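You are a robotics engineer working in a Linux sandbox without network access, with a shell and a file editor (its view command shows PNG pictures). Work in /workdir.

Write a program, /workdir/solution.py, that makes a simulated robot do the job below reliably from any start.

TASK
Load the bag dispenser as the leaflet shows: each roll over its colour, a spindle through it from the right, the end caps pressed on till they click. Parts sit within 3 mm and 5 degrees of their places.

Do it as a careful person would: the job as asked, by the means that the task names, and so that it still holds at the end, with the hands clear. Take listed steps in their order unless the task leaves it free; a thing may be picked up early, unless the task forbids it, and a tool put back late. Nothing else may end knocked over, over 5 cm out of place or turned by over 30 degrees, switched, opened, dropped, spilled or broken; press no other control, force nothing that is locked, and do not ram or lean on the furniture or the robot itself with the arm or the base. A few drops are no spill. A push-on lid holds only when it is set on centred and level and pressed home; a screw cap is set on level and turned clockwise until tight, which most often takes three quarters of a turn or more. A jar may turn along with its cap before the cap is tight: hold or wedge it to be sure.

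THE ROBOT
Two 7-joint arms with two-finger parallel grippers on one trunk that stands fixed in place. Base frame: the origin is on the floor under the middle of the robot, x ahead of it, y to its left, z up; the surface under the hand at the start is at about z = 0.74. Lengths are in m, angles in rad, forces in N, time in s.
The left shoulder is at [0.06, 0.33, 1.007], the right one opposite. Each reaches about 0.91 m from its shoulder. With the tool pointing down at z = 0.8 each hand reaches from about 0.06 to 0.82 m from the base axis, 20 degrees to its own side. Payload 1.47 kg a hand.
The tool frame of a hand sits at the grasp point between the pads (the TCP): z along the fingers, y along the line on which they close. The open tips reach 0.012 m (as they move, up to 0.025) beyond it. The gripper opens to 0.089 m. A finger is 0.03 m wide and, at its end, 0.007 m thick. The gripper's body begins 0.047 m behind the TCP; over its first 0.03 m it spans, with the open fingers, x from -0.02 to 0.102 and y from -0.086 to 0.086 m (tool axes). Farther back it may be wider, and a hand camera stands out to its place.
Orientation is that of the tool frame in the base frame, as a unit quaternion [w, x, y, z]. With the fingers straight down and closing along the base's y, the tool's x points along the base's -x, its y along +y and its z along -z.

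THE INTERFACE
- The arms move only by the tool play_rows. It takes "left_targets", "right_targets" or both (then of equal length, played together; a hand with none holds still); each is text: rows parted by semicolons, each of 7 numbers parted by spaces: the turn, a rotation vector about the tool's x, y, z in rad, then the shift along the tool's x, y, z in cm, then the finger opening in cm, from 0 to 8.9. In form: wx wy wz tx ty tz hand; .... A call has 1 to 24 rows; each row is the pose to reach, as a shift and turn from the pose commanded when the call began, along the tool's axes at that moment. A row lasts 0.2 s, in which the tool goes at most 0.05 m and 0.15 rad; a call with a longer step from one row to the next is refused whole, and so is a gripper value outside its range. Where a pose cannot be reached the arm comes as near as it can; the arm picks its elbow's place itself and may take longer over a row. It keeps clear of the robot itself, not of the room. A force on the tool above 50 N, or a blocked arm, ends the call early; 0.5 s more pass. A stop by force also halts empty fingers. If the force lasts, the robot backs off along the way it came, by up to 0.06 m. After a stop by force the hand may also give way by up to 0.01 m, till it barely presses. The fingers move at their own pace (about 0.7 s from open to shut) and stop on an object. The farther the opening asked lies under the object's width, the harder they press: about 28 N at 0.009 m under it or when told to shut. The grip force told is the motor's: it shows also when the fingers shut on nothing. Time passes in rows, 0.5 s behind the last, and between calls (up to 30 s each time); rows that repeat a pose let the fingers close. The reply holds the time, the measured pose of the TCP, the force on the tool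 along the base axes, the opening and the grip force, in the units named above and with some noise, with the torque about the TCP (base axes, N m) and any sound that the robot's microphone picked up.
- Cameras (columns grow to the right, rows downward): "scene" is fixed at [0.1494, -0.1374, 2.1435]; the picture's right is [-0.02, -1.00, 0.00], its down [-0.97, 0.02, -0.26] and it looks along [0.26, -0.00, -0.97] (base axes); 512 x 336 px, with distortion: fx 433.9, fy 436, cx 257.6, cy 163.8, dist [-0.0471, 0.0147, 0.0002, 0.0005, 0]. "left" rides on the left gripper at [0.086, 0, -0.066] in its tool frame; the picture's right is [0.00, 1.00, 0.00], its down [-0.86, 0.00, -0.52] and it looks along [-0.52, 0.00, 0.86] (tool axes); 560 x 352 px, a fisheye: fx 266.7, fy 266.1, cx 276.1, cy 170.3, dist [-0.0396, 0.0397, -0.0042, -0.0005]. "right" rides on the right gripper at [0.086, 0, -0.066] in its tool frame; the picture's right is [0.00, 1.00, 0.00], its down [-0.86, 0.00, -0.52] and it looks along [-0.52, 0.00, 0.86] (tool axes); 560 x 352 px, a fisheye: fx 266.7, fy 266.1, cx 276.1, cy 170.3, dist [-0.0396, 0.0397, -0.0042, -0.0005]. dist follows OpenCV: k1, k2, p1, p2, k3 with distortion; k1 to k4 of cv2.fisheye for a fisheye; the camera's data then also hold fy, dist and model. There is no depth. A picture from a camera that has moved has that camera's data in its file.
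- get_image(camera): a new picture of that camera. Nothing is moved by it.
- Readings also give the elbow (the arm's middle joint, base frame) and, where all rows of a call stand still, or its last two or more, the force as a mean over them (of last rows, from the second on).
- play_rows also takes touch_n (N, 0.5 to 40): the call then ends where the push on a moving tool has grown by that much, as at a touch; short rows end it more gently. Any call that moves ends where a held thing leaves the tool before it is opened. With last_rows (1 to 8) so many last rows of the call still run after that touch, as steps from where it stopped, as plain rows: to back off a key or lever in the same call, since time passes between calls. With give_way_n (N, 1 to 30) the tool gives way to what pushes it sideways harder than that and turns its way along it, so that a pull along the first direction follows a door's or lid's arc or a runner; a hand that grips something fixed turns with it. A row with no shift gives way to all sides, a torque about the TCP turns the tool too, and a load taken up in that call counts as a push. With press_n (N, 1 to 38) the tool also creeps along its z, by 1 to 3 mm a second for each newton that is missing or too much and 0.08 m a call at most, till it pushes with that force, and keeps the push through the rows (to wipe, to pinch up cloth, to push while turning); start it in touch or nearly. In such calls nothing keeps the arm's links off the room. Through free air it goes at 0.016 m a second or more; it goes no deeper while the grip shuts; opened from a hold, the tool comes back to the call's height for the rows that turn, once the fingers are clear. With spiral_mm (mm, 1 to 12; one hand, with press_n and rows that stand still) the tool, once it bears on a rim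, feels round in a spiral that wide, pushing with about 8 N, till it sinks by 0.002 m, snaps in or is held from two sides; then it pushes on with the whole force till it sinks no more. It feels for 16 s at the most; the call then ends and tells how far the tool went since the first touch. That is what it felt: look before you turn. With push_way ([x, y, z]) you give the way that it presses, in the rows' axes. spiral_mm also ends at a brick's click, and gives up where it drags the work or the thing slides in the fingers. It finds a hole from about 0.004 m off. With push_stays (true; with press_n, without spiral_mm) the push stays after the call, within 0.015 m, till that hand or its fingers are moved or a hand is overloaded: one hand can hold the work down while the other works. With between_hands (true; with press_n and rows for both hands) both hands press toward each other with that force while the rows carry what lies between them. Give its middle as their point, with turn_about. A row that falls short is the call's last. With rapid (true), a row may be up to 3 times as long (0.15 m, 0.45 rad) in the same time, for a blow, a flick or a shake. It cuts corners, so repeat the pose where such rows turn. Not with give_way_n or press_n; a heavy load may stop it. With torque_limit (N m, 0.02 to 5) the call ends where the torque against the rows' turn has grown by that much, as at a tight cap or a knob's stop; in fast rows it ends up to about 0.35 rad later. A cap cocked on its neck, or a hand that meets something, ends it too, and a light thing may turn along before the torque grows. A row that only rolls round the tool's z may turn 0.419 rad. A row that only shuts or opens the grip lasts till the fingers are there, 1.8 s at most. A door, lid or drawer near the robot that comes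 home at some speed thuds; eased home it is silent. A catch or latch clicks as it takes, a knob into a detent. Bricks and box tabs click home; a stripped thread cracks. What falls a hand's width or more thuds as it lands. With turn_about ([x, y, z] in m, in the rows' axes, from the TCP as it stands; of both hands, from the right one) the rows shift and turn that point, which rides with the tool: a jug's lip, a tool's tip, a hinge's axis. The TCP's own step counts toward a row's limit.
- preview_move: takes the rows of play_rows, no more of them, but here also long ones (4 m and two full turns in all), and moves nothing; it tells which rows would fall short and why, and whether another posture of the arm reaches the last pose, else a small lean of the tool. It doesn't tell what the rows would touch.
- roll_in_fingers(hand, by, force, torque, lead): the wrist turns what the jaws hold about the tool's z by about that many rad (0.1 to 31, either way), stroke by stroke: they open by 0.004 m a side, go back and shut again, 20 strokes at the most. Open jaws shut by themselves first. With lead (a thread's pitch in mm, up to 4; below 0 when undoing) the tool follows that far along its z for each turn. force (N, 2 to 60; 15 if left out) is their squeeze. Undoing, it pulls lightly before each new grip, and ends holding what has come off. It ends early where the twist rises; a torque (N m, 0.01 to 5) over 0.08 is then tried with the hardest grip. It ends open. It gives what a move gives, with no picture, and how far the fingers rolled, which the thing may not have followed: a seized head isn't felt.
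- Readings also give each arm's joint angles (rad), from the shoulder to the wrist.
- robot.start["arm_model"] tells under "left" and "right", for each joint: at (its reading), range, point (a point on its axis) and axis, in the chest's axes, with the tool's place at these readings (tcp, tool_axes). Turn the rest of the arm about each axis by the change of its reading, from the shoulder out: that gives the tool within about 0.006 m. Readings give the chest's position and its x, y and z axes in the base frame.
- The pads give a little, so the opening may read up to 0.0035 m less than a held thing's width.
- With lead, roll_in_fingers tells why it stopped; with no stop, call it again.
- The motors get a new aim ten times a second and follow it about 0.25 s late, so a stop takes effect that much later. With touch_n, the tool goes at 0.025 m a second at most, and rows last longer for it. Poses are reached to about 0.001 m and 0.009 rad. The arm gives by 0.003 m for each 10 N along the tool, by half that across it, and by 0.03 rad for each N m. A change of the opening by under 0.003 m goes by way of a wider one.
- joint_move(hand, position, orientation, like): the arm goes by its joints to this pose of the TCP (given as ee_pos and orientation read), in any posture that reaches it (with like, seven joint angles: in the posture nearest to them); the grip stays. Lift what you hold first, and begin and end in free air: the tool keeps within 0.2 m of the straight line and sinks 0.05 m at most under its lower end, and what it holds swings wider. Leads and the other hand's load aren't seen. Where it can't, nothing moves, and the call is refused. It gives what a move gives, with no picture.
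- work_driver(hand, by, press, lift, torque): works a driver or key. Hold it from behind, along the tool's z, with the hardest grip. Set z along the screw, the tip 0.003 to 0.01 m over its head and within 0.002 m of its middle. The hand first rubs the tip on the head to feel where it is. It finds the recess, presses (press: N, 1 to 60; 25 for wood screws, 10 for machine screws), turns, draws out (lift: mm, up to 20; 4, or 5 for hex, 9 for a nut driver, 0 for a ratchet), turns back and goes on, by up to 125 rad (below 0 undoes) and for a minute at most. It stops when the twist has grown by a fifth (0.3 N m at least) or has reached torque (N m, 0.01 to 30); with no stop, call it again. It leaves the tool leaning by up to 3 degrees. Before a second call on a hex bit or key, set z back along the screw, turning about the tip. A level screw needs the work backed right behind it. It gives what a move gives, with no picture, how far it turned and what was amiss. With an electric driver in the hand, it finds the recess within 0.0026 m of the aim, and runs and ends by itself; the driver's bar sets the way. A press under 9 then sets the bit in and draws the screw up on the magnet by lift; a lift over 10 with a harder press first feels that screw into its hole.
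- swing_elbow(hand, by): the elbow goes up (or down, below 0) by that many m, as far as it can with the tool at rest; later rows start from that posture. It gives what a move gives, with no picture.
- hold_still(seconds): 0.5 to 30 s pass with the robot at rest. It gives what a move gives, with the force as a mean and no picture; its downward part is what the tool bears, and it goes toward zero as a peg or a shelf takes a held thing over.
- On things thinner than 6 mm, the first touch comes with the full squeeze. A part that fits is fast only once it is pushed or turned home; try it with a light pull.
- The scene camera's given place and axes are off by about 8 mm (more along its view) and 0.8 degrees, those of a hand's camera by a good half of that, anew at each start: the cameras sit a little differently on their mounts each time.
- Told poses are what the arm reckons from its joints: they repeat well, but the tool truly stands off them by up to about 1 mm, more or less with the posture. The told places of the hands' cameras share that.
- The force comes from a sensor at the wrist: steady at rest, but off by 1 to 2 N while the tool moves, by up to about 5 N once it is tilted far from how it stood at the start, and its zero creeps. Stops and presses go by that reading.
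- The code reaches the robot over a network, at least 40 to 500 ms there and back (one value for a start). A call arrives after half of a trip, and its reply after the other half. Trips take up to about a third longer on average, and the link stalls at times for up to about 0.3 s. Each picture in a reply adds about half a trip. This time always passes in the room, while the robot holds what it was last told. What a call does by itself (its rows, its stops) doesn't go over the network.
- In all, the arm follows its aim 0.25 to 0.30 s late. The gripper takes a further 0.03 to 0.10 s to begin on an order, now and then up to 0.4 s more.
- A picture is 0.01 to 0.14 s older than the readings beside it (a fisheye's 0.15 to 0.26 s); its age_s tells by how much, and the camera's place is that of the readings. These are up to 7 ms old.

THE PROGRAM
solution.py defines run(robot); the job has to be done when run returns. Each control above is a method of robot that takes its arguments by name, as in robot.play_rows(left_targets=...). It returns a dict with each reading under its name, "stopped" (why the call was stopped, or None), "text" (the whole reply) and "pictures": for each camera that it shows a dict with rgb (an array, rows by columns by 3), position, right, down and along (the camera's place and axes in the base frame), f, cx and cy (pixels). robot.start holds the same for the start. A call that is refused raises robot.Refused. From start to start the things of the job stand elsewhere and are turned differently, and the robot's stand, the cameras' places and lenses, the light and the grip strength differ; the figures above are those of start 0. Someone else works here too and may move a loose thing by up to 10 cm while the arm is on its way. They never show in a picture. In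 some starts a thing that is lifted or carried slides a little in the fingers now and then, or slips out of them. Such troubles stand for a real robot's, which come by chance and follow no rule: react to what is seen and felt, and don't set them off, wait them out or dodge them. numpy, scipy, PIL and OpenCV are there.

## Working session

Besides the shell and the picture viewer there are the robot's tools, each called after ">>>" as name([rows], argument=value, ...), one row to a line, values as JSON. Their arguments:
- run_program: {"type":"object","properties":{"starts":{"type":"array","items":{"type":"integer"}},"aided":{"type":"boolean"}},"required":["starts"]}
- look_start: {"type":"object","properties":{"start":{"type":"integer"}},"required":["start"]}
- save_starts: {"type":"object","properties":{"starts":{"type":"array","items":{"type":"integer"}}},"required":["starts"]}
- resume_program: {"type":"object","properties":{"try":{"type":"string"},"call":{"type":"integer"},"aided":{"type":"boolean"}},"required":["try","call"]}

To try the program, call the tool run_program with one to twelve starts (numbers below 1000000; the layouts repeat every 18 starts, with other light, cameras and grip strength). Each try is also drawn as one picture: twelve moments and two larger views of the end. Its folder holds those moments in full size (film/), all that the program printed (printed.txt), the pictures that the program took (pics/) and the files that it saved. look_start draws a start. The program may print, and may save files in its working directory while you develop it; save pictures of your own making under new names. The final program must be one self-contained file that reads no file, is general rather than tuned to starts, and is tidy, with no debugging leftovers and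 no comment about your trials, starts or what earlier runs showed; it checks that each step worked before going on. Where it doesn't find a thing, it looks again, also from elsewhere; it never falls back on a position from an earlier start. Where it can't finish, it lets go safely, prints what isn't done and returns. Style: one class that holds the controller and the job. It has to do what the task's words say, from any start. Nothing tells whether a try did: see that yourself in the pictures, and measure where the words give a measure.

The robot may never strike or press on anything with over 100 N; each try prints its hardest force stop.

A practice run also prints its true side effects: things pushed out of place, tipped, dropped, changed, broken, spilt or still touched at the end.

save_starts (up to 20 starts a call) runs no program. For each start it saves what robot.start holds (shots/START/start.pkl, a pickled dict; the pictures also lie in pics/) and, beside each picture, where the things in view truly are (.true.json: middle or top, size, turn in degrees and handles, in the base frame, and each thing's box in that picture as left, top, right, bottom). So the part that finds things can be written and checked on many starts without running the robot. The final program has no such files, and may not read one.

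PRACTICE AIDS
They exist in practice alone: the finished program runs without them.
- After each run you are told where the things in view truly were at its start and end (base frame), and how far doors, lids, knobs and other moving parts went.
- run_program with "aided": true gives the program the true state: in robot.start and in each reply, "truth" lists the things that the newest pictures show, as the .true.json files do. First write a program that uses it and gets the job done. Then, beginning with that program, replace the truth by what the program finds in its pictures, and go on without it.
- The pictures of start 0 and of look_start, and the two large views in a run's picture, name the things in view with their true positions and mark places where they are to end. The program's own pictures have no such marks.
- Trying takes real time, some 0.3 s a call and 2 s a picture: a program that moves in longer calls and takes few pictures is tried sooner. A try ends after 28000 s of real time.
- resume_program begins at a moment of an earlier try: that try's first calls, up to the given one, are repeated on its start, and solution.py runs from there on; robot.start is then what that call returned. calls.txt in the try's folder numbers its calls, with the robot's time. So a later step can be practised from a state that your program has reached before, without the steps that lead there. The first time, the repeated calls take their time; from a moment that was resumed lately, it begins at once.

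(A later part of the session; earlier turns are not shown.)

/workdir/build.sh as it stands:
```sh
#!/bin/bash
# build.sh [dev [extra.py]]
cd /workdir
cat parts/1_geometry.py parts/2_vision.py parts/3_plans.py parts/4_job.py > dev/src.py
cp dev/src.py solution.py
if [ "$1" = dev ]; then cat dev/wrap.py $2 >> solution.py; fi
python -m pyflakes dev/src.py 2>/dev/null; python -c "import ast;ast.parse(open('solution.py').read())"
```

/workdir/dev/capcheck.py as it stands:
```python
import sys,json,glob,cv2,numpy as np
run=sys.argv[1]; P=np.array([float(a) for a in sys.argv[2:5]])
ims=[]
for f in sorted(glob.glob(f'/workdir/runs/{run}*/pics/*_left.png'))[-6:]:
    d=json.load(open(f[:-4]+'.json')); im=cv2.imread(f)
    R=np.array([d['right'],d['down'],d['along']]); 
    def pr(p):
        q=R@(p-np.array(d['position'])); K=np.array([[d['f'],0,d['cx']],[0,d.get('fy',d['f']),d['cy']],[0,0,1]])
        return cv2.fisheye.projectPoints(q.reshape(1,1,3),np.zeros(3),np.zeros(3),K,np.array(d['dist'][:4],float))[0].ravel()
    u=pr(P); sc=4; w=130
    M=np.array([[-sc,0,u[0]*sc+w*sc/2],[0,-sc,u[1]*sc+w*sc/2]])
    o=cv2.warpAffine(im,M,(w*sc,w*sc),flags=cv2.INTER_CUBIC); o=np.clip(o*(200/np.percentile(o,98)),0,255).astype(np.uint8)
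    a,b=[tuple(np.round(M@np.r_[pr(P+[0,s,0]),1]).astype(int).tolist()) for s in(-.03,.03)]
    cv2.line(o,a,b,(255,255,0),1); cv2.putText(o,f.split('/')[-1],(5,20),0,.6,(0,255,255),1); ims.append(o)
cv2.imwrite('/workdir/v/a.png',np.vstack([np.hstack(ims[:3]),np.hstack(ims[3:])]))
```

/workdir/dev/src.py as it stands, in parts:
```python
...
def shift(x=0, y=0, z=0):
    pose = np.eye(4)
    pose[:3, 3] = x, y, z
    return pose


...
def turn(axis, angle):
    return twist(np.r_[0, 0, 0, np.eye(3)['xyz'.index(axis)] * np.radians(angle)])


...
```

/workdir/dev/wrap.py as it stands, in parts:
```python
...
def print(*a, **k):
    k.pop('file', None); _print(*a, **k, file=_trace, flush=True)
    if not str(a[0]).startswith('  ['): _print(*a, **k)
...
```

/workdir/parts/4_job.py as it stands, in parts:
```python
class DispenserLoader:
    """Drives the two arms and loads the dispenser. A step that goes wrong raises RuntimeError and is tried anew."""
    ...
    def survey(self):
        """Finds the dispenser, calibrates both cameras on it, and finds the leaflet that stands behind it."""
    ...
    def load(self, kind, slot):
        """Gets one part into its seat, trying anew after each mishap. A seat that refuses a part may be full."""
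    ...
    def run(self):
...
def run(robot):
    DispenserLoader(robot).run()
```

>>> run_program(starts=[132,55,56,57,58,59,60,61], aided=true)

```text
start 132: the program ran to its end; ended at 62 s after 38 calls; force stops 0; side effects: none; picture: runs/030_start132/film.png
truly, at the start (base frame, m): green bag roll middle [0.559, 0.155, 0.769], turned 26.0 degrees; spindle middle [0.525, -0.44, 0.761], turned -7.0 degrees; black bag roll middle [0.419, 0.086, 0.769], turned 26.0 degrees; spindle middle [0.584, -0.448, 0.761], turned -7.0 degrees; blue bag roll middle [0.489, 0.121, 0.769], turned 26.0 degrees; spindle middle [0.642, -0.455, 0.761], turned 173.0 degrees; end cap middle [0.559, -0.017, 0.753], turned 66.0 degrees; end cap middle [0.574, -0.061, 0.753], turned 120.0 degrees; end cap middle [0.67, 0.011, 0.753], turned 71.0 degrees; roll board middle [0.489, 0.121, 0.744], turned -64.0 degrees; spindle rest middle [0.584, -0.44, 0.752], turned -97.0 degrees; yellow cloth middle [0.422, 0.586, 0.757], its own corners [[0.341, 0.613, 0.741], [0.358, 0.533, 0.741], [0.539, 0.538, 0.741], [0.394, 0.66, 0.769]], 28% lying open; dispenser leaflet middle [0.839, -0.211, 0.873], turned -86.0 degrees
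truly, at the end (base frame, m): green bag roll middle [0.559, 0.155, 0.769], turned 26.0 degrees; spindle middle [0.525, -0.44, 0.761], turned -7.0 degrees; black bag roll middle [0.419, 0.086, 0.769], turned 26.0 degrees; spindle middle [0.584, -0.448, 0.761], turned -7.0 degrees; blue bag roll middle [0.489, 0.121, 0.769], turned 26.0 degrees; spindle middle [0.642, -0.455, 0.761], turned 173.0 degrees; end cap middle [0.559, -0.017, 0.753], turned 66.0 degrees; end cap middle [0.574, -0.061, 0.753], turned 120.0 degrees; end cap middle [0.67, 0.011, 0.753], turned 71.0 degrees; roll board middle [0.489, 0.121, 0.744], turned -64.0 degrees; dispenser leaflet middle [0.839, -0.211, 0.873], turned -86.0 degrees; spindle rest middle [0.584, -0.44, 0.752], turned -97.0 degrees; squeegee strip middle [0.575, -0.615, 0.747], turned -2.0 degrees; hair comb middle [0.575, -0.66, 0.754], turned 2.0 degrees; front castor middle [0.702, -0.609, 0.747], turned 3.0 degrees; front castor middle [0.7, -0.657, 0.747], turned -5.0 degrees
left [ 609.4 -175.7  740.6] yaw 0.07
right [ 611.6 -173.3  740.2] yaw 0.14
leaflet [153.  221.2 284.1]
calls 39 pictures 16 cpu 2

start 55: the program ran to its end; ended at 50 s after 35 calls; force stops 0; side effects: none; picture: runs/030_start55/film.png
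truly, at the start (base frame, m): green bag roll middle [0.563, 0.254, 0.769], turned 13.0 degrees; spindle middle [0.432, -0.356, 0.761], turned 12.0 degrees; black bag roll middle [0.411, 0.218, 0.769], turned 13.0 degrees; spindle middle [0.491, -0.343, 0.761], turned 12.0 degrees; blue bag roll middle [0.487, 0.236, 0.769], turned 13.0 degrees; spindle middle [0.548, -0.331, 0.761], turned -168.0 degrees; end cap middle [0.392, 0.008, 0.753], turned 70.0 degrees; end cap middle [0.601, 0.04, 0.753], turned 90.0 degrees; end cap middle [0.539, 0.093, 0.753], turned 111.0 degrees; roll board middle [0.487, 0.236, 0.744], turned -77.0 degrees
truly, at the end (base frame, m): green bag roll middle [0.563, 0.254, 0.769], turned 13.0 degrees; spindle middle [0.432, -0.356, 0.761], turned 12.0 degrees; black bag roll middle [0.411, 0.218, 0.769], turned 13.0 degrees; spindle middle [0.491, -0.343, 0.761], turned 12.0 degrees; blue bag roll middle [0.487, 0.236, 0.769], turned 13.0 degrees; spindle middle [0.548, -0.331, 0.761], turned -168.0 degrees; end cap middle [0.392, 0.008, 0.753], turned 70.0 degrees; end cap middle [0.601, 0.04, 0.753], turned 90.0 degrees; end cap middle [0.539, 0.093, 0.753], turned 111.0 degrees; dispenser leaflet middle [0.823, 0.007, 0.873], turned -85.0 degrees; roll board middle [0.487, 0.236, 0.744], turned -77.0 degrees; hair comb middle [0.525, -0.56, 0.754], turned 2.0 degrees; squeegee strip middle [0.525, -0.515, 0.747], turned -2.0 degrees; spindle rest middle [0.489, -0.336, 0.752], turned -78.0 degrees; sole plate middle [0.565, -0.676, 0.747], turned -180.0 degrees; front castor middle [0.652, -0.509, 0.747], turned 3.0 degrees
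left [558.6 -74.2 740.3] yaw 0.03
right [561.4 -75.1 740.2] yaw 0.00
leaflet [153.  237.3 302.3]
calls 36 pictures 16 cpu 2

start 56: the program ran to its end; ended at 54 s after 35 calls; force stops 0; side effects: none; picture: runs/030_start56/film.png
truly, at the start (base frame, m): green bag roll middle [0.673, 0.102, 0.769], turned -8.0 degrees; spindle middle [0.394, -0.406, 0.761], turned -18.0 degrees; black bag roll middle [0.518, 0.124, 0.769], turned -8.0 degrees; spindle middle [0.451, -0.424, 0.761], turned -18.0 degrees; blue bag roll middle [0.596, 0.113, 0.769], turned -8.0 degrees; spindle middle [0.507, -0.442, 0.761], turned 162.0 degrees; end cap middle [0.405, -0.021, 0.753], turned 79.0 degrees; end cap middle [0.503, -0.045, 0.753], turned 56.0 degrees; end cap middle [0.599, -0.004, 0.753], turned 113.0 degrees; roll board middle [0.596, 0.113, 0.744], turned -98.0 degrees
truly, at the end (base frame, m): green bag roll middle [0.673, 0.102, 0.769], turned -8.0 degrees; spindle middle [0.394, -0.406, 0.761], turned -18.0 degrees; black bag roll middle [0.518, 0.124, 0.769], turned -8.0 degrees; spindle middle [0.451, -0.424, 0.761], turned -18.0 degrees; blue bag roll middle [0.596, 0.113, 0.769], turned -8.0 degrees; spindle middle [0.507, -0.442, 0.761], turned 162.0 degrees; end cap middle [0.405, -0.021, 0.753], turned 79.0 degrees; end cap middle [0.503, -0.045, 0.753], turned 56.0 degrees; end cap middle [0.599, -0.004, 0.753], turned 113.0 degrees; roll board middle [0.596, 0.113, 0.744], turned -98.0 degrees; spindle rest middle [0.453, -0.417, 0.752], turned -108.0 degrees; squeegee strip middle [0.525, -0.615, 0.747], turned -2.0 degrees; hair comb middle [0.525, -0.66, 0.754], turned 2.0 degrees; dispenser leaflet middle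 [0.788, -0.286, 0.873], turned -95.0 degrees; front castor middle [0.652, -0.609, 0.747], turned 3.0 degrees; front castor middle [0.65, -0.657, 0.747], turned -5.0 degrees
left [ 562.  -176.2  740.6] yaw 0.01
right [ 558.9 -174.2  740.5] yaw 0.15
leaflet [153.  204.8 281.8]
calls 36 pictures 16 cpu 2

start 57: the program ran to its end; ended at 51 s after 37 calls; force stops 0; side effects: none; picture: runs/030_start57/film.png
truly, at the start (base frame, m): green bag roll middle [0.742, 0.145, 0.769], turned 2.0 degrees; spindle middle [0.549, -0.412, 0.761], turned -36.0 degrees; black bag roll middle [0.586, 0.138, 0.769], turned 2.0 degrees; spindle middle [0.598, -0.447, 0.761], turned -36.0 degrees; blue bag roll middle [0.664, 0.142, 0.769], turned 2.0 degrees; spindle middle [0.646, -0.482, 0.761], turned 144.0 degrees; end cap middle [0.432, -0.038, 0.753], turned 100.0 degrees; end cap middle [0.563, 0.037, 0.753], turned 54.0 degrees; end cap middle [0.692, -0.01, 0.753], turned 76.0 degrees; roll board middle [0.664, 0.142, 0.744], turned -88.0 degrees
truly, at the end (base frame, m): green bag roll middle [0.742, 0.145, 0.769], turned 2.0 degrees; spindle middle [0.549, -0.412, 0.761], turned -36.0 degrees; black bag roll middle [0.586, 0.138, 0.769], turned 2.0 degrees; spindle middle [0.598, -0.447, 0.761], turned -36.0 degrees; blue bag roll middle [0.664, 0.142, 0.769], turned 2.0 degrees; spindle middle [0.646, -0.482, 0.761], turned 144.0 degrees; end cap middle [0.432, -0.038, 0.753], turned 100.0 degrees; end cap middle [0.563, 0.037, 0.753], turned 54.0 degrees; end cap middle [0.692, -0.01, 0.753], turned 76.0 degrees; roll board middle [0.664, 0.142, 0.744], turned -88.0 degrees; squeegee strip middle [0.525, -0.615, 0.747], turned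 -2.0 degrees; hair comb middle [0.525, -0.66, 0.754], turned 2.0 degrees; dispenser leaflet middle [0.85, -0.18, 0.873], turned -88.0 degrees; spindle rest middle [0.602, -0.441, 0.752], turned -126.0 degrees; front castor middle [0.652, -0.609, 0.747], turned 3.0 degrees; front castor middle [0.65, -0.657, 0.747], turned -5.0 degrees
left [ 559.7 -176.4  740.1] yaw -0.11
right [ 559.4 -173.   739.9] yaw 0.26
leaflet [153.  244.5 296.6]
calls 38 pictures 16 cpu 2

start 58: the program ran to its end; ended at 61 s after 37 calls; force stops 0; side effects: none; picture: runs/030_start58/film.png
truly, at the start (base frame, m): green bag roll middle [0.699, 0.094, 0.769], turned -23.0 degrees; spindle middle [0.43, -0.439, 0.761], turned -8.0 degrees; black bag roll middle [0.555, 0.154, 0.769], turned -23.0 degrees; spindle middle [0.489, -0.447, 0.761], turned -8.0 degrees; blue bag roll middle [0.627, 0.124, 0.769], turned -23.0 degrees; spindle middle [0.547, -0.455, 0.761], turned 172.0 degrees; end cap middle [0.56, -0.017, 0.753], turned 99.0 degrees; end cap middle [0.668, -0.06, 0.753], turned 92.0 degrees; end cap middle [0.715, -0.011, 0.753], turned 121.0 degrees; spindle rest middle [0.489, -0.44, 0.752], turned -98.0 degrees; roll board middle [0.627, 0.124, 0.744], turned -113.0 degrees
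truly, at the end (base frame, m): green bag roll middle [0.699, 0.094, 0.769], turned -23.0 degrees; spindle middle [0.43, -0.439, 0.761], turned -8.0 degrees; black bag roll middle [0.555, 0.154, 0.769], turned -23.0 degrees; spindle middle [0.489, -0.447, 0.761], turned -8.0 degrees; blue bag roll middle [0.627, 0.124, 0.769], turned -23.0 degrees; spindle middle [0.547, -0.455, 0.761], turned 172.0 degrees; end cap middle [0.56, -0.017, 0.753], turned 99.0 degrees; end cap middle [0.668, -0.06, 0.753], turned 92.0 degrees; end cap middle [0.715, -0.011, 0.753], turned 121.0 degrees; roll board middle [0.627, 0.124, 0.744], turned -113.0 degrees; spindle rest middle [0.489, -0.44, 0.752], turned -98.0 degrees; squeegee strip middle [0.575, -0.615, 0.747], turned -2.0 degrees; hair comb middle [0.575, -0.66, 0.754], turned 2.0 degrees; dispenser leaflet middle [0.888, -0.226, 0.873], turned -99.0 degrees; front castor middle [0.702, -0.609, 0.747], turned 3.0 degrees; front castor middle [0.7, -0.657, 0.747], turned -5.0 degrees
left [ 608.6 -176.1  739.8] yaw 0.01
right [ 610.3 -173.1  740.3] yaw 0.11
leaflet [153.  225.8 295.4]
calls 38 pictures 16 cpu 2

start 59: the program ran to its end; ended at 52 s after 35 calls; force stops 0; side effects: none; picture: runs/030_start59/film.png
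truly, at the start (base frame, m): green bag roll middle [0.626, 0.168, 0.769], turned 12.0 degrees; spindle middle [0.442, -0.39, 0.761], turned -1.0 degrees; black bag roll middle [0.473, 0.134, 0.769], turned 12.0 degrees; spindle middle [0.502, -0.391, 0.761], turned -1.0 degrees; blue bag roll middle [0.549, 0.151, 0.769], turned 12.0 degrees; spindle middle [0.561, -0.392, 0.761], turned 179.0 degrees; end cap middle [0.546, -0.037, 0.753], turned 67.0 degrees; end cap middle [0.621, -0.007, 0.753], turned 56.0 degrees; end cap middle [0.72, -0.004, 0.753], turned 75.0 degrees; roll board middle [0.549, 0.151, 0.744], turned -77.0 degrees
truly, at the end (base frame, m): green bag roll middle [0.626, 0.168, 0.769], turned 12.0 degrees; spindle middle [0.442, -0.39, 0.761], turned -1.0 degrees; black bag roll middle [0.473, 0.134, 0.769], turned 12.0 degrees; spindle middle [0.502, -0.391, 0.761], turned -1.0 degrees; blue bag roll middle [0.549, 0.151, 0.769], turned 12.0 degrees; spindle middle [0.561, -0.392, 0.761], turned 179.0 degrees; end cap middle [0.546, -0.037, 0.753], turned 67.0 degrees; end cap middle [0.621, -0.007, 0.753], turned 56.0 degrees; end cap middle [0.72, -0.004, 0.753], turned 75.0 degrees; roll board middle [0.549, 0.151, 0.744], turned -77.0 degrees; spindle rest middle [0.502, -0.383, 0.752], turned -91.0 degrees; squeegee strip middle [0.575, -0.615, 0.747], turned -2.0 degrees; hair comb middle [0.575, -0.66, 0.754], turned 2.0 degrees; dispenser leaflet middle [0.903, -0.196, 0.873], turned -85.0 degrees; front castor middle [0.702, -0.609, 0.747], turned 3.0 degrees; front castor middle [0.7, -0.657, 0.747], turned -5.0 degrees
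left [ 608.4 -175.9  740.4] yaw -0.07
right [ 611.1 -173.3  740.5] yaw 0.05
leaflet [153.  237.9 300.6]
calls 36 pictures 16 cpu 2

start 60: the program ran to its end; ended at 50 s after 35 calls; force stops 0; side effects: none; picture: runs/030_start60/film.png
truly, at the start (base frame, m): green bag roll middle [0.559, 0.155, 0.769], turned 26.0 degrees; spindle middle [0.525, -0.44, 0.761], turned -7.0 degrees; black bag roll middle [0.419, 0.086, 0.769], turned 26.0 degrees; spindle middle [0.584, -0.448, 0.761], turned -7.0 degrees; blue bag roll middle [0.489, 0.121, 0.769], turned 26.0 degrees; spindle middle [0.642, -0.455, 0.761], turned 173.0 degrees; end cap middle [0.559, -0.017, 0.753], turned 66.0 degrees; end cap middle [0.574, -0.061, 0.753], turned 120.0 degrees; end cap middle [0.67, 0.011, 0.753], turned 71.0 degrees; roll board middle [0.489, 0.121, 0.744], turned -64.0 degrees
truly, at the end (base frame, m): green bag roll middle [0.559, 0.155, 0.769], turned 26.0 degrees; spindle middle [0.525, -0.44, 0.761], turned -7.0 degrees; black bag roll middle [0.419, 0.086, 0.769], turned 26.0 degrees; spindle middle [0.584, -0.448, 0.761], turned -7.0 degrees; blue bag roll middle [0.489, 0.121, 0.769], turned 26.0 degrees; spindle middle [0.642, -0.455, 0.761], turned 173.0 degrees; end cap middle [0.559, -0.017, 0.753], turned 66.0 degrees; end cap middle [0.574, -0.061, 0.753], turned 120.0 degrees; end cap middle [0.67, 0.011, 0.753], turned 71.0 degrees; roll board middle [0.489, 0.121, 0.744], turned -64.0 degrees; dispenser leaflet middle [0.839, -0.211, 0.873], turned -86.0 degrees; spindle rest middle [0.584, -0.44, 0.752], turned -97.0 degrees; squeegee strip middle [0.575, -0.615, 0.747], turned -2.0 degrees; hair comb middle [0.575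, -0.66, 0.754], turned 2.0 degrees; front castor middle [0.702, -0.609, 0.747], turned 3.0 degrees; front castor middle [0.7, -0.657, 0.747], turned -5.0 degrees
left [ 609.9 -176.4  740.1] yaw 0.03
right [ 610.2 -173.6  740.4] yaw 0.25
leaflet [153.  240.2 289. ]
calls 36 pictures 16 cpu 2

start 61: the program ran to its end; ended at 58 s after 35 calls; force stops 0; side effects: none; picture: runs/030_start61/film.png
truly, at the start (base frame, m): green bag roll middle [0.676, 0.173, 0.769], turned 1.0 degrees; spindle middle [0.499, -0.383, 0.761], turned 16.0 degrees; black bag roll middle [0.52, 0.171, 0.769], turned 1.0 degrees; spindle middle [0.557, -0.367, 0.761], turned 16.0 degrees; blue bag roll middle [0.598, 0.172, 0.769], turned 1.0 degrees; spindle middle [0.613, -0.35, 0.761], turned -164.0 degrees; end cap middle [0.459, 0.03, 0.753], turned 50.0 degrees; end cap middle [0.636, -0.022, 0.753], turned 106.0 degrees; end cap middle [0.656, 0.067, 0.753], turned 102.0 degrees; spindle rest middle [0.554, -0.36, 0.752], turned -74.0 degrees; roll board middle [0.598, 0.172, 0.744], turned -89.0 degrees; dispenser leaflet middle [0.843, -0.104, 0.873], turned -94.0 degrees
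truly, at the end (base frame, m): green bag roll middle [0.676, 0.173, 0.769], turned 1.0 degrees; spindle middle [0.499, -0.383, 0.761], turned 16.0 degrees; black bag roll middle [0.52, 0.171, 0.769], turned 1.0 degrees; spindle middle [0.557, -0.367, 0.761], turned 16.0 degrees; blue bag roll middle [0.598, 0.172, 0.769], turned 1.0 degrees; spindle middle [0.613, -0.35, 0.761], turned -164.0 degrees; end cap middle [0.459, 0.03, 0.753], turned 50.0 degrees; end cap middle [0.636, -0.022, 0.753], turned 106.0 degrees; end cap middle [0.656, 0.067, 0.753], turned 102.0 degrees; roll board middle [0.598, 0.172, 0.744], turned -89.0 degrees; squeegee strip middle [0.525, -0.565, 0.747], turned -2.0 degrees; hair comb middle [0.525, -0.61, 0.754], turned 2.0 degrees; dispenser leaflet middle [0.843, -0.104, 0.873], turned -94.0 degrees; spindle rest middle [0.554, -0.36, 0.752], turned -74.0 degrees; front castor middle [0.652, -0.559, 0.747], turned 3.0 degrees; front castor middle [0.65, -0.607, 0.747], turned -5.0 degrees
left [ 558.9 -127.1  740.2] yaw 0.00
right [ 560.  -122.9  740.4] yaw 0.16
leaflet [153.  237.2 301.1]
calls 36 pictures 16 cpu 2
```

```bash
cd /workdir && cat > dev/inject3.py <<'E'

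def job(robot):
    J = DispenserLoader(robot); survey, load = J.survey, J.load; done = set()
    mode = int(abs(robot.start['pictures']['left']['rgb'].astype(int).sum())) % 2
    def bad_survey():
        survey(); h = J.hands['right']
        h.dispenser = h.dispenser @ shift(2.6 * (1 - 2 * mode), 0, 0) @ turn('z', 0.6 * (1 - 2 * mode)); print('skewed', mode); return True
    def forgetful(kind, slot):
        load(kind, slot)
        if kind != 'roll' and slot == 0 and kind not in done:
            done.add(kind); J.seated.pop((kind, slot), None); print('forgot', kind); load(kind, slot); print('seated', (kind, slot) in J.seated)
    J.survey, J.load = bad_survey, forgetful
    J.run()
E
./build.sh dev dev/inject3.py
```

```text
(no output)
```

>>> run_program(starts=[132,62,63], aided=true)

```text
start 132: the program ran to its end; ended at 902 s after 523 calls; force stops 0; side effects: none; picture: runs/031_start132/film.png
truly, at the start (base frame, m): green bag roll middle [0.559, 0.155, 0.769], turned 26.0 degrees; spindle middle [0.525, -0.44, 0.761], turned -7.0 degrees; black bag roll middle [0.419, 0.086, 0.769], turned 26.0 degrees; spindle middle [0.584, -0.448, 0.761], turned -7.0 degrees; blue bag roll middle [0.489, 0.121, 0.769], turned 26.0 degrees; spindle middle [0.642, -0.455, 0.761], turned 173.0 degrees; end cap middle [0.559, -0.017, 0.753], turned 66.0 degrees; end cap middle [0.574, -0.061, 0.753], turned 120.0 degrees; end cap middle [0.67, 0.011, 0.753], turned 71.0 degrees; roll board middle [0.489, 0.121, 0.744], turned -64.0 degrees; spindle rest middle [0.584, -0.44, 0.752], turned -97.0 degrees; yellow cloth middle [0.422, 0.586, 0.757], its own corners [[0.341, 0.613, 0.741], [0.358, 0.533, 0.741], [0.539, 0.538, 0.741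], [0.394, 0.66, 0.769]], 28% lying open; dispenser leaflet middle [0.839, -0.211, 0.873], turned -86.0 degrees
truly, at the end (base frame, m): green bag roll middle [0.532, -0.175, 0.797], turned 0.0 degrees; spindle middle [0.532, -0.18, 0.797], turned 180.0 degrees; black bag roll middle [0.611, -0.175, 0.797], turned -180.0 degrees; spindle middle [0.611, -0.18, 0.797], turned 180.0 degrees; blue bag roll middle [0.689, -0.175, 0.797], turned -179.0 degrees; spindle middle [0.689, -0.18, 0.797], turned 0.0 degrees; end cap middle [0.611, -0.086, 0.797], turned 1.0 degrees; end cap middle [0.532, -0.086, 0.797], turned 178.0 degrees; end cap middle [0.689, -0.086, 0.797], turned 180.0 degrees; yellow cloth middle [0.422, 0.586, 0.757], its own corners [[0.341, 0.613, 0.741], [0.358, 0.533, 0.741], [0.539, 0.538, 0.741], [0.394, 0.66, 0.769]], 28% lying open; pink cloth middle [0.592, 0.588, 0.759], its own corners [[0.525, 0.647, 0.741], [0.584, 0.601, 0.741], [0.613, 0.47, 0.741], [0.552, 0.645, 0.753]], 22% lying open; spindle rest middle [0.584, -0.44, 0.752], turned -97.0 degrees; squeegee strip middle [0.575, -0.615, 0.747], turned -2.0 degrees; hair comb middle [0.575, -0.66, 0.754], turned 2.0 degrees; front castor middle [0.702, -0.609, 0.747], turned 3.0 degrees; front castor middle [0.7, -0.657, 0.747], turned -5.0 degrees
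skewed 1
forgot spindle
Trying again: the spindle does not go through.
seated True
forgot cap
seated True
The dispenser is loaded.
calls 524 pictures 139 cpu 56

start 62: the program ran to its end; ended at 1075 s after 536 calls; force stops 0; side effects: none; picture: runs/031_start62/film.png
truly, at the start (base frame, m): green bag roll middle [0.611, 0.169, 0.769], turned -23.0 degrees; spindle middle [0.376, -0.407, 0.761], turned 17.0 degrees; black bag roll middle [0.468, 0.23, 0.769], turned -23.0 degrees; spindle middle [0.433, -0.389, 0.761], turned 17.0 degrees; blue bag roll middle [0.539, 0.2, 0.769], turned -23.0 degrees; spindle middle [0.489, -0.371, 0.761], turned -162.0 degrees; end cap middle [0.369, -0.082, 0.753], turned 95.0 degrees; end cap middle [0.558, 0.006, 0.753], turned 96.0 degrees; end cap middle [0.618, 0.058, 0.753], turned 53.0 degrees; roll board middle [0.539, 0.2, 0.744], turned -113.0 degrees; spindle rest middle [0.43, -0.382, 0.752], turned -73.0 degrees
truly, at the end (base frame, m): green bag roll middle [0.482, -0.126, 0.797], turned -179.0 degrees; spindle middle [0.638, -0.13, 0.797], turned -180.0 degrees; black bag roll middle [0.561, -0.126, 0.797], turned 0.0 degrees; spindle middle [0.482, -0.13, 0.797], turned -180.0 degrees; blue bag roll middle [0.639, -0.125, 0.797], turned -180.0 degrees; spindle middle [0.561, -0.13, 0.797], turned 0.0 degrees; end cap middle [0.561, -0.036, 0.797], turned 179.0 degrees; end cap middle [0.482, -0.036, 0.797], turned 179.0 degrees; end cap middle [0.638, -0.036, 0.797], turned 12.0 degrees; yellow cloth middle [0.372, 0.636, 0.757], its own corners [[0.291, 0.663, 0.741], [0.308, 0.583, 0.741], [0.489, 0.588, 0.741], [0.344, 0.71, 0.769]], 28% lying open; spindle rest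 middle [0.429, -0.382, 0.752], turned -73.0 degrees; squeegee strip middle [0.525, -0.565, 0.747], turned -2.0 degrees; hair comb middle [0.525, -0.61, 0.754], turned 2.0 degrees; pink cloth middle [0.542, 0.638, 0.759], its own corners [[0.475, 0.697, 0.741], [0.534, 0.651, 0.741], [0.563, 0.52, 0.741], [0.501, 0.695, 0.753]], 22% lying open; front castor middle [0.652, -0.559, 0.747], turned 3.0 degrees; front castor middle [0.65, -0.607, 0.747], turned -5.0 degrees
skewed 0
forgot spindle
Trying again: the spindle does not go through.
seated True
forgot cap
seated True
The dispenser is loaded.
calls 537 pictures 146 cpu 49

start 63: the program ran to its end; ended at 931 s after 559 calls; force stops 0; side effects: none; picture: runs/031_start63/film.png
truly, at the start (base frame, m): green bag roll middle [0.567, 0.175, 0.769], turned -19.0 degrees; spindle middle [0.446, -0.414, 0.761], turned 33.0 degrees; black bag roll middle [0.419, 0.226, 0.769], turned -19.0 degrees; spindle middle [0.497, -0.381, 0.761], turned 33.0 degrees; blue bag roll middle [0.493, 0.2, 0.769], turned -19.0 degrees; spindle middle [0.546, -0.349, 0.761], turned -147.0 degrees; end cap middle [0.435, 0.039, 0.753], turned 70.0 degrees; end cap middle [0.64, -0.009, 0.753], turned 102.0 degrees; end cap middle [0.582, 0.014, 0.753], turned 116.0 degrees; roll board middle [0.493, 0.2, 0.744], turned -109.0 degrees
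truly, at the end (base frame, m): green bag roll middle [0.482, -0.126, 0.797], turned 0.0 degrees; spindle middle [0.482, -0.13, 0.797], turned 180.0 degrees; black bag roll middle [0.56, -0.125, 0.797], turned 1.0 degrees; spindle middle [0.56, -0.13, 0.797], turned 180.0 degrees; blue bag roll middle [0.638, -0.125, 0.797], turned 180.0 degrees; spindle middle [0.639, -0.13, 0.797], turned 0.0 degrees; end cap middle [0.639, -0.036, 0.797], turned 179.0 degrees; end cap middle [0.561, -0.036, 0.797], turned 0.0 degrees; end cap middle [0.482, -0.036, 0.797], turned 0.0 degrees; yellow cloth middle [0.372, 0.636, 0.757], its own corners [[0.291, 0.663, 0.741], [0.308, 0.583, 0.741], [0.489, 0.588, 0.741], [0.344, 0.71, 0.769]], 28% lying open; squeegee strip middle [0.525, -0.565, 0.747], turned -2.0 degrees; hair comb middle [0.525, -0.61, 0.754], turned 2.0 degrees; spindle rest middle [0.492, -0.375, 0.752], turned -57.0 degrees; pink cloth middle [0.542, 0.638, 0.759], its own corners [[0.475, 0.697, 0.741], [0.534, 0.651, 0.741], [0.563, 0.52, 0.741], [0.501, 0.695, 0.753]], 22% lying open; front castor middle [0.652, -0.559, 0.747], turned 3.0 degrees; front castor middle [0.65, -0.607, 0.747], turned -5.0 degrees
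skewed 1
forgot spindle
Trying again: the spindle does not go through.
seated True
forgot cap
seated True
The dispenser is loaded.
calls 560 pictures 134 cpu 47
```

```bash
cd /workdir/dev && python sm.py 031 | cut -c1-420; python sm.py 031_start62 'forgot|seated|check|take|press_cap|aim_spindle|!!' | cut -c1-150 | tail -52; cd ..; python3 dev/capcheck.py 028_start125 0.561 0.014 0.797
```

```text
== 031_start132
    skewed 1
    forgot spindle
    Trying again: the spindle does not go through.
    seated True
    forgot cap
    seated True
    The dispenser is loaded.
    calls 524 pictures 139 cpu 56
    rol@39:bed | rol@73:bed | rol@107:bed | spi@151:A 148 2 | spi@184:A 148 1 | spi@215:A 166 A 165 A 166 A 166 A 166 A 165 A 165 A 149 A 148 A 148 A 148 2 set | spi@340:A 149 0 | cap@383: | cap@413: | cap@442: | cap@469: |   swings 9
== 031_start62
    skewed 0
    forgot spindle
    Trying again: the spindle does not go through.
    seated True
    forgot cap
    seated True
    The dispenser is loaded.
    calls 537 pictures 146 cpu 49
    rol@37:bed | rol@71:bed | rol@105:bed | spi@144:A 149 0 | spi@178:A 149 0 | spi@213:A 166 A 166 A 166 A 167 A 166 A 166 A 166 A 149 A 149 A 148 22 A 148 22 0 set | spi@348:? A 148 1 | cap@402: | cap@430: | cap@457: | cap@484: |   swings 8
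== 031_start63
    skewed 1
    forgot spindle
    Trying again: the spindle does not go through.
    seated True
    forgot cap
    seated True
    The dispenser is loaded.
    calls 560 pictures 134 cpu 47
    rol@36:bed | rol@70:bed | rol@104:bed | spi@144:A 149 0 | spi@176:A 149 1 | spi@207:A 165 A 165 A 165 A 165 A 165 A 166 A 166 A 148 25 A 148 25 25 25 25 25 A 148 25 25 25 25 25 A 149 25 25 25 25 25 -1 set | spi@391:A 149 0 | cap@427: | cap@456: | cap@483: | cap@510: |   swings 4
  [111-117] take ['left', 'roll']  (0.1s)
  [136-138] check ['roll', -78] True (0.3s)
  [138-140] check ['roll', 78] True (0.3s)
  [140-142] check ['roll', 0] True (0.3s)
  [142-144] check ['roll', -78] True (0.3s)
  [153-158] take ['right', 'spindle']  (0.1s)
  [162-166] aim_spindle ['right'] grip [-10.3   0.5  20.9] axis [-168.    -2.    61.8] | err [-1.6  0.6  1.2] yaw 3.7 tilt 90 (0.4s)
  [176-178] check ['spindle', -78] True (0.3s)
  [186-191] take ['right', 'spindle']  (0.1s)
  [194-199] aim_spindle ['right'] grip [-10.2   0.   20.4] axis [-168.6    0.    60. ] | err [-1.3  1.2  0.9] yaw -41.2 tilt 90 (0.4s)
  [207-213] check ['spindle', 0] True (0.8s)
forgot spindle
  [221-226] take ['right', 'spindle']  (0.1s)
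  [229-237] aim_spindle ['right'] grip [-9.5 -0.  19.8] axis [-175.5    0.8   35.3] | err [-0.6  1.7 -8.5] yaw -89.5 tilt 85 (0.9s)
  [244-246] aim_spindle ['right'] grip [-9.9  1.  19.3] axis [-175.5    0.8   35.3] | err [-1.4  2.4 -8. ] yaw -89.1 tilt 84 (0.0s)
  [252-254] aim_spindle ['right'] grip [-9.1  1.  18. ] axis [-175.5    0.8   35.3] | err [-1.9  1.4 -7.3] yaw 87.6 tilt 84 (0.0s)
  [260-263] aim_spindle ['right'] grip [-8.8  1.  17.6] axis [-175.5    0.8   35.3] | err [-2.   0.7 -7.8] yaw -88.2 tilt 84 (0.0s)
  [270-272] aim_spindle ['right'] grip [-8.8  0.9 17.9] axis [-175.5    0.8   35.3] | err [-1.   1.2 -9.1] yaw -88.3 tilt 83 (0.0s)
  [277-279] aim_spindle ['right'] grip [-8.8  0.8 17.9] axis [-175.5    0.8   35.3] | err [-1.9  0.7 -9.4] yaw 88.9 tilt 83 (0.0s)
  [284-286] aim_spindle ['right'] grip [-8.8  0.9 17.7] axis [-175.5    0.8   35.3] | err [-1.3  1.2 -9.3] yaw -89.1 tilt 83 (0.0s)
  [292-295] aim_spindle ['right'] grip [-9.7  0.8 18.4] axis [-175.5    0.8   35.3] | err [ -1.    2.6 -10.2] yaw -89.3 tilt 83 (0.0s)
  [302-306] aim_spindle ['right'] grip [-12.9   0.8  19.3] axis [-176.5    2.    29.8] | err [ -2.9  13.9 -36.2] yaw 89.8 tilt 65 (0.3s)
  [312-314] aim_spindle ['right'] grip [-13.2   1.   19.8] axis [-177.     2.    26.4] | err [ -2.2  15.3 -40.4] yaw -89.3 tilt 64 (0.0s)
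  [325-327] aim_spindle ['right'] grip [-13.2   1.   19.8] axis [-177.     5.5   26.4] | err [ -3.2  18.4 -44.9] yaw -88.3 tilt 60 (0.0s)
  [335-348] check ['spindle', 0] True (0.8s)
seated True
  [370-376] take ['right', 'spindle']  (0.1s)
  [379-385] aim_spindle ['right'] grip [-10.3   0.   20. ] axis [-170.9   -0.4   53.3] | err [-0.9  1.1  1. ] yaw 21.4 tilt 90 (0.6s)
  [392-396] check ['spindle', 78] True (0.5s)
  [396-398] check ['spindle', -78] True (0.3s)
  [398-400] check ['spindle', 0] True (0.3s)
  [400-402] check ['spindle', 78] True (0.3s)
  [409-414] take ['left', 'cap']  (0.1s)
  [421-423] press_cap ['left'] True (0.0s)
  [427-430] check ['cap', -78] True (0.3s)
  [436-442] take ['left', 'cap']  (0.1s)
  [448-450] press_cap ['left'] True (0.0s)
  [454-457] check ['cap', 0] True (0.3s)
forgot cap
  [463-468] take ['left', 'cap']  (0.0s)
  [475-477] press_cap ['left'] True (0.0s)
  [481-484] check ['cap', 0] True (0.3s)
seated True
  [493-498] take ['left', 'cap']  (0.1s)
  [504-506] press_cap ['left'] True (0.0s)
  [510-514] check ['cap', 78] True (0.4s)
  [514-516] check ['cap', -78] True (0.3s)
  [516-518] check ['cap', 0] True (0.3s)
  [518-520] check ['cap', 78] True (0.3s)
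  [526-529] check ['spindle', -78] True (0.3s)
  [529-531] check ['spindle', 0] True (0.3s)
  [531-535] check ['spindle', 78] True (0.6s)
```

View /workdir/v/a.png

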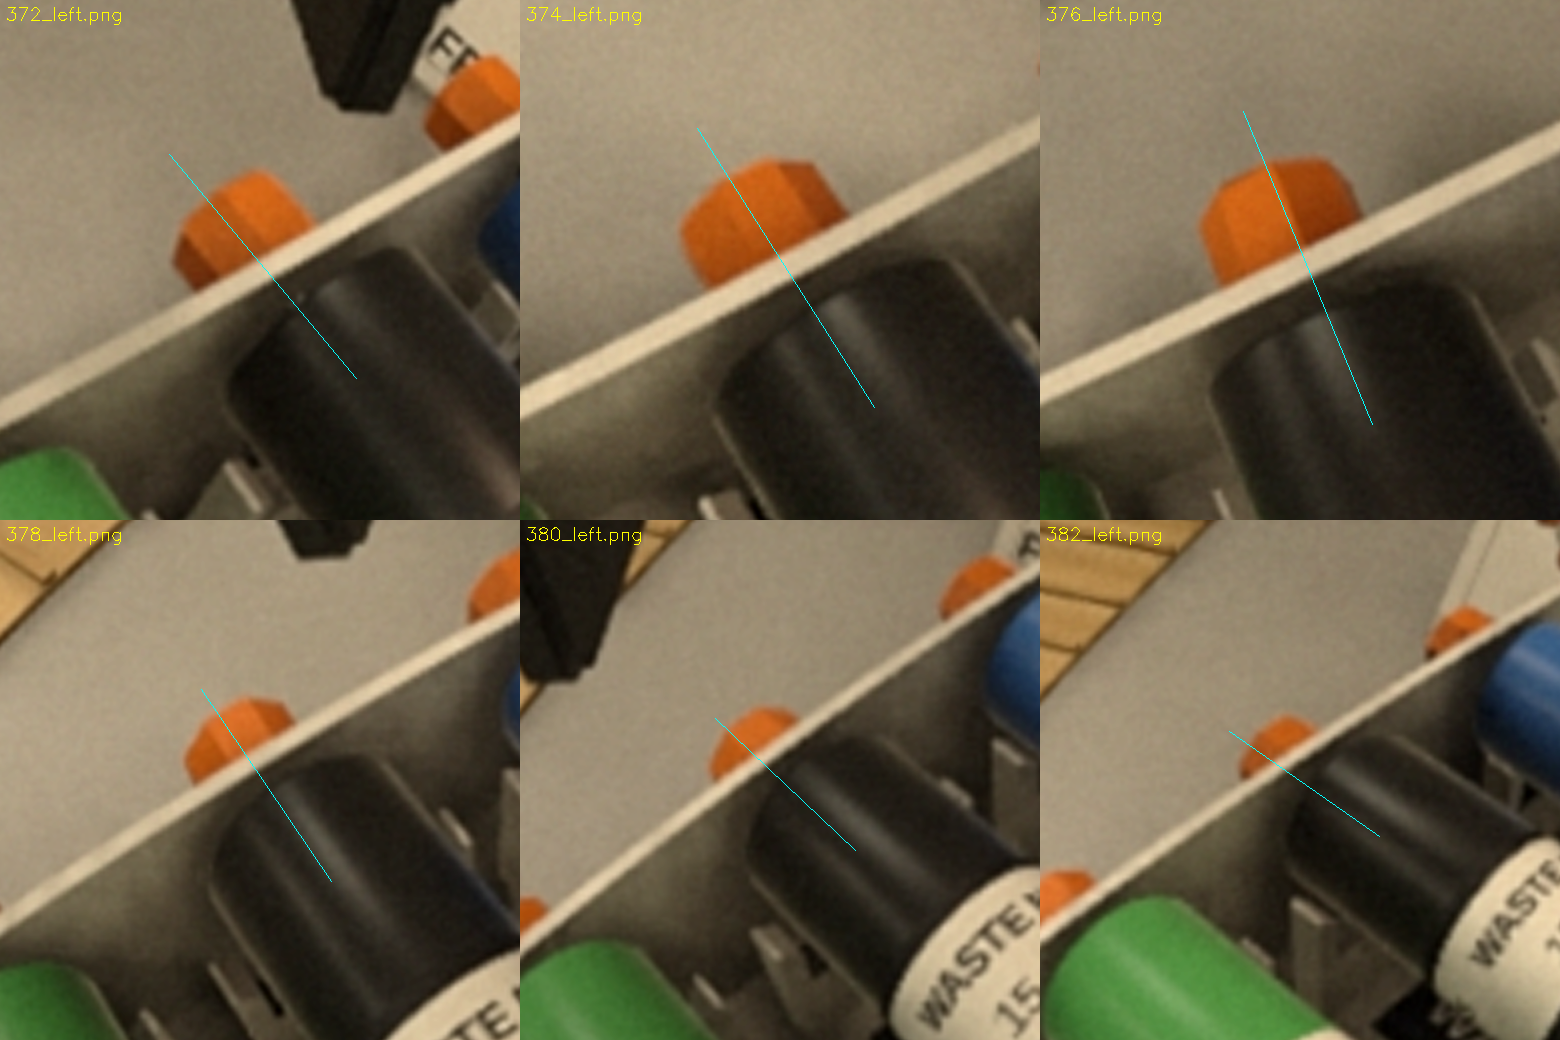

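```bash
cd /workdir && ./build.sh && awk 'length>120' solution.py; tail -5 solution.py; cp solution.py dev/solution_032.py
```

```text
        print(f'Not done, or not seen in its place: {", ".join(missing)}.' if missing else 'The dispenser is loaded.')


def run(robot):
    DispenserLoader(robot).run()
```

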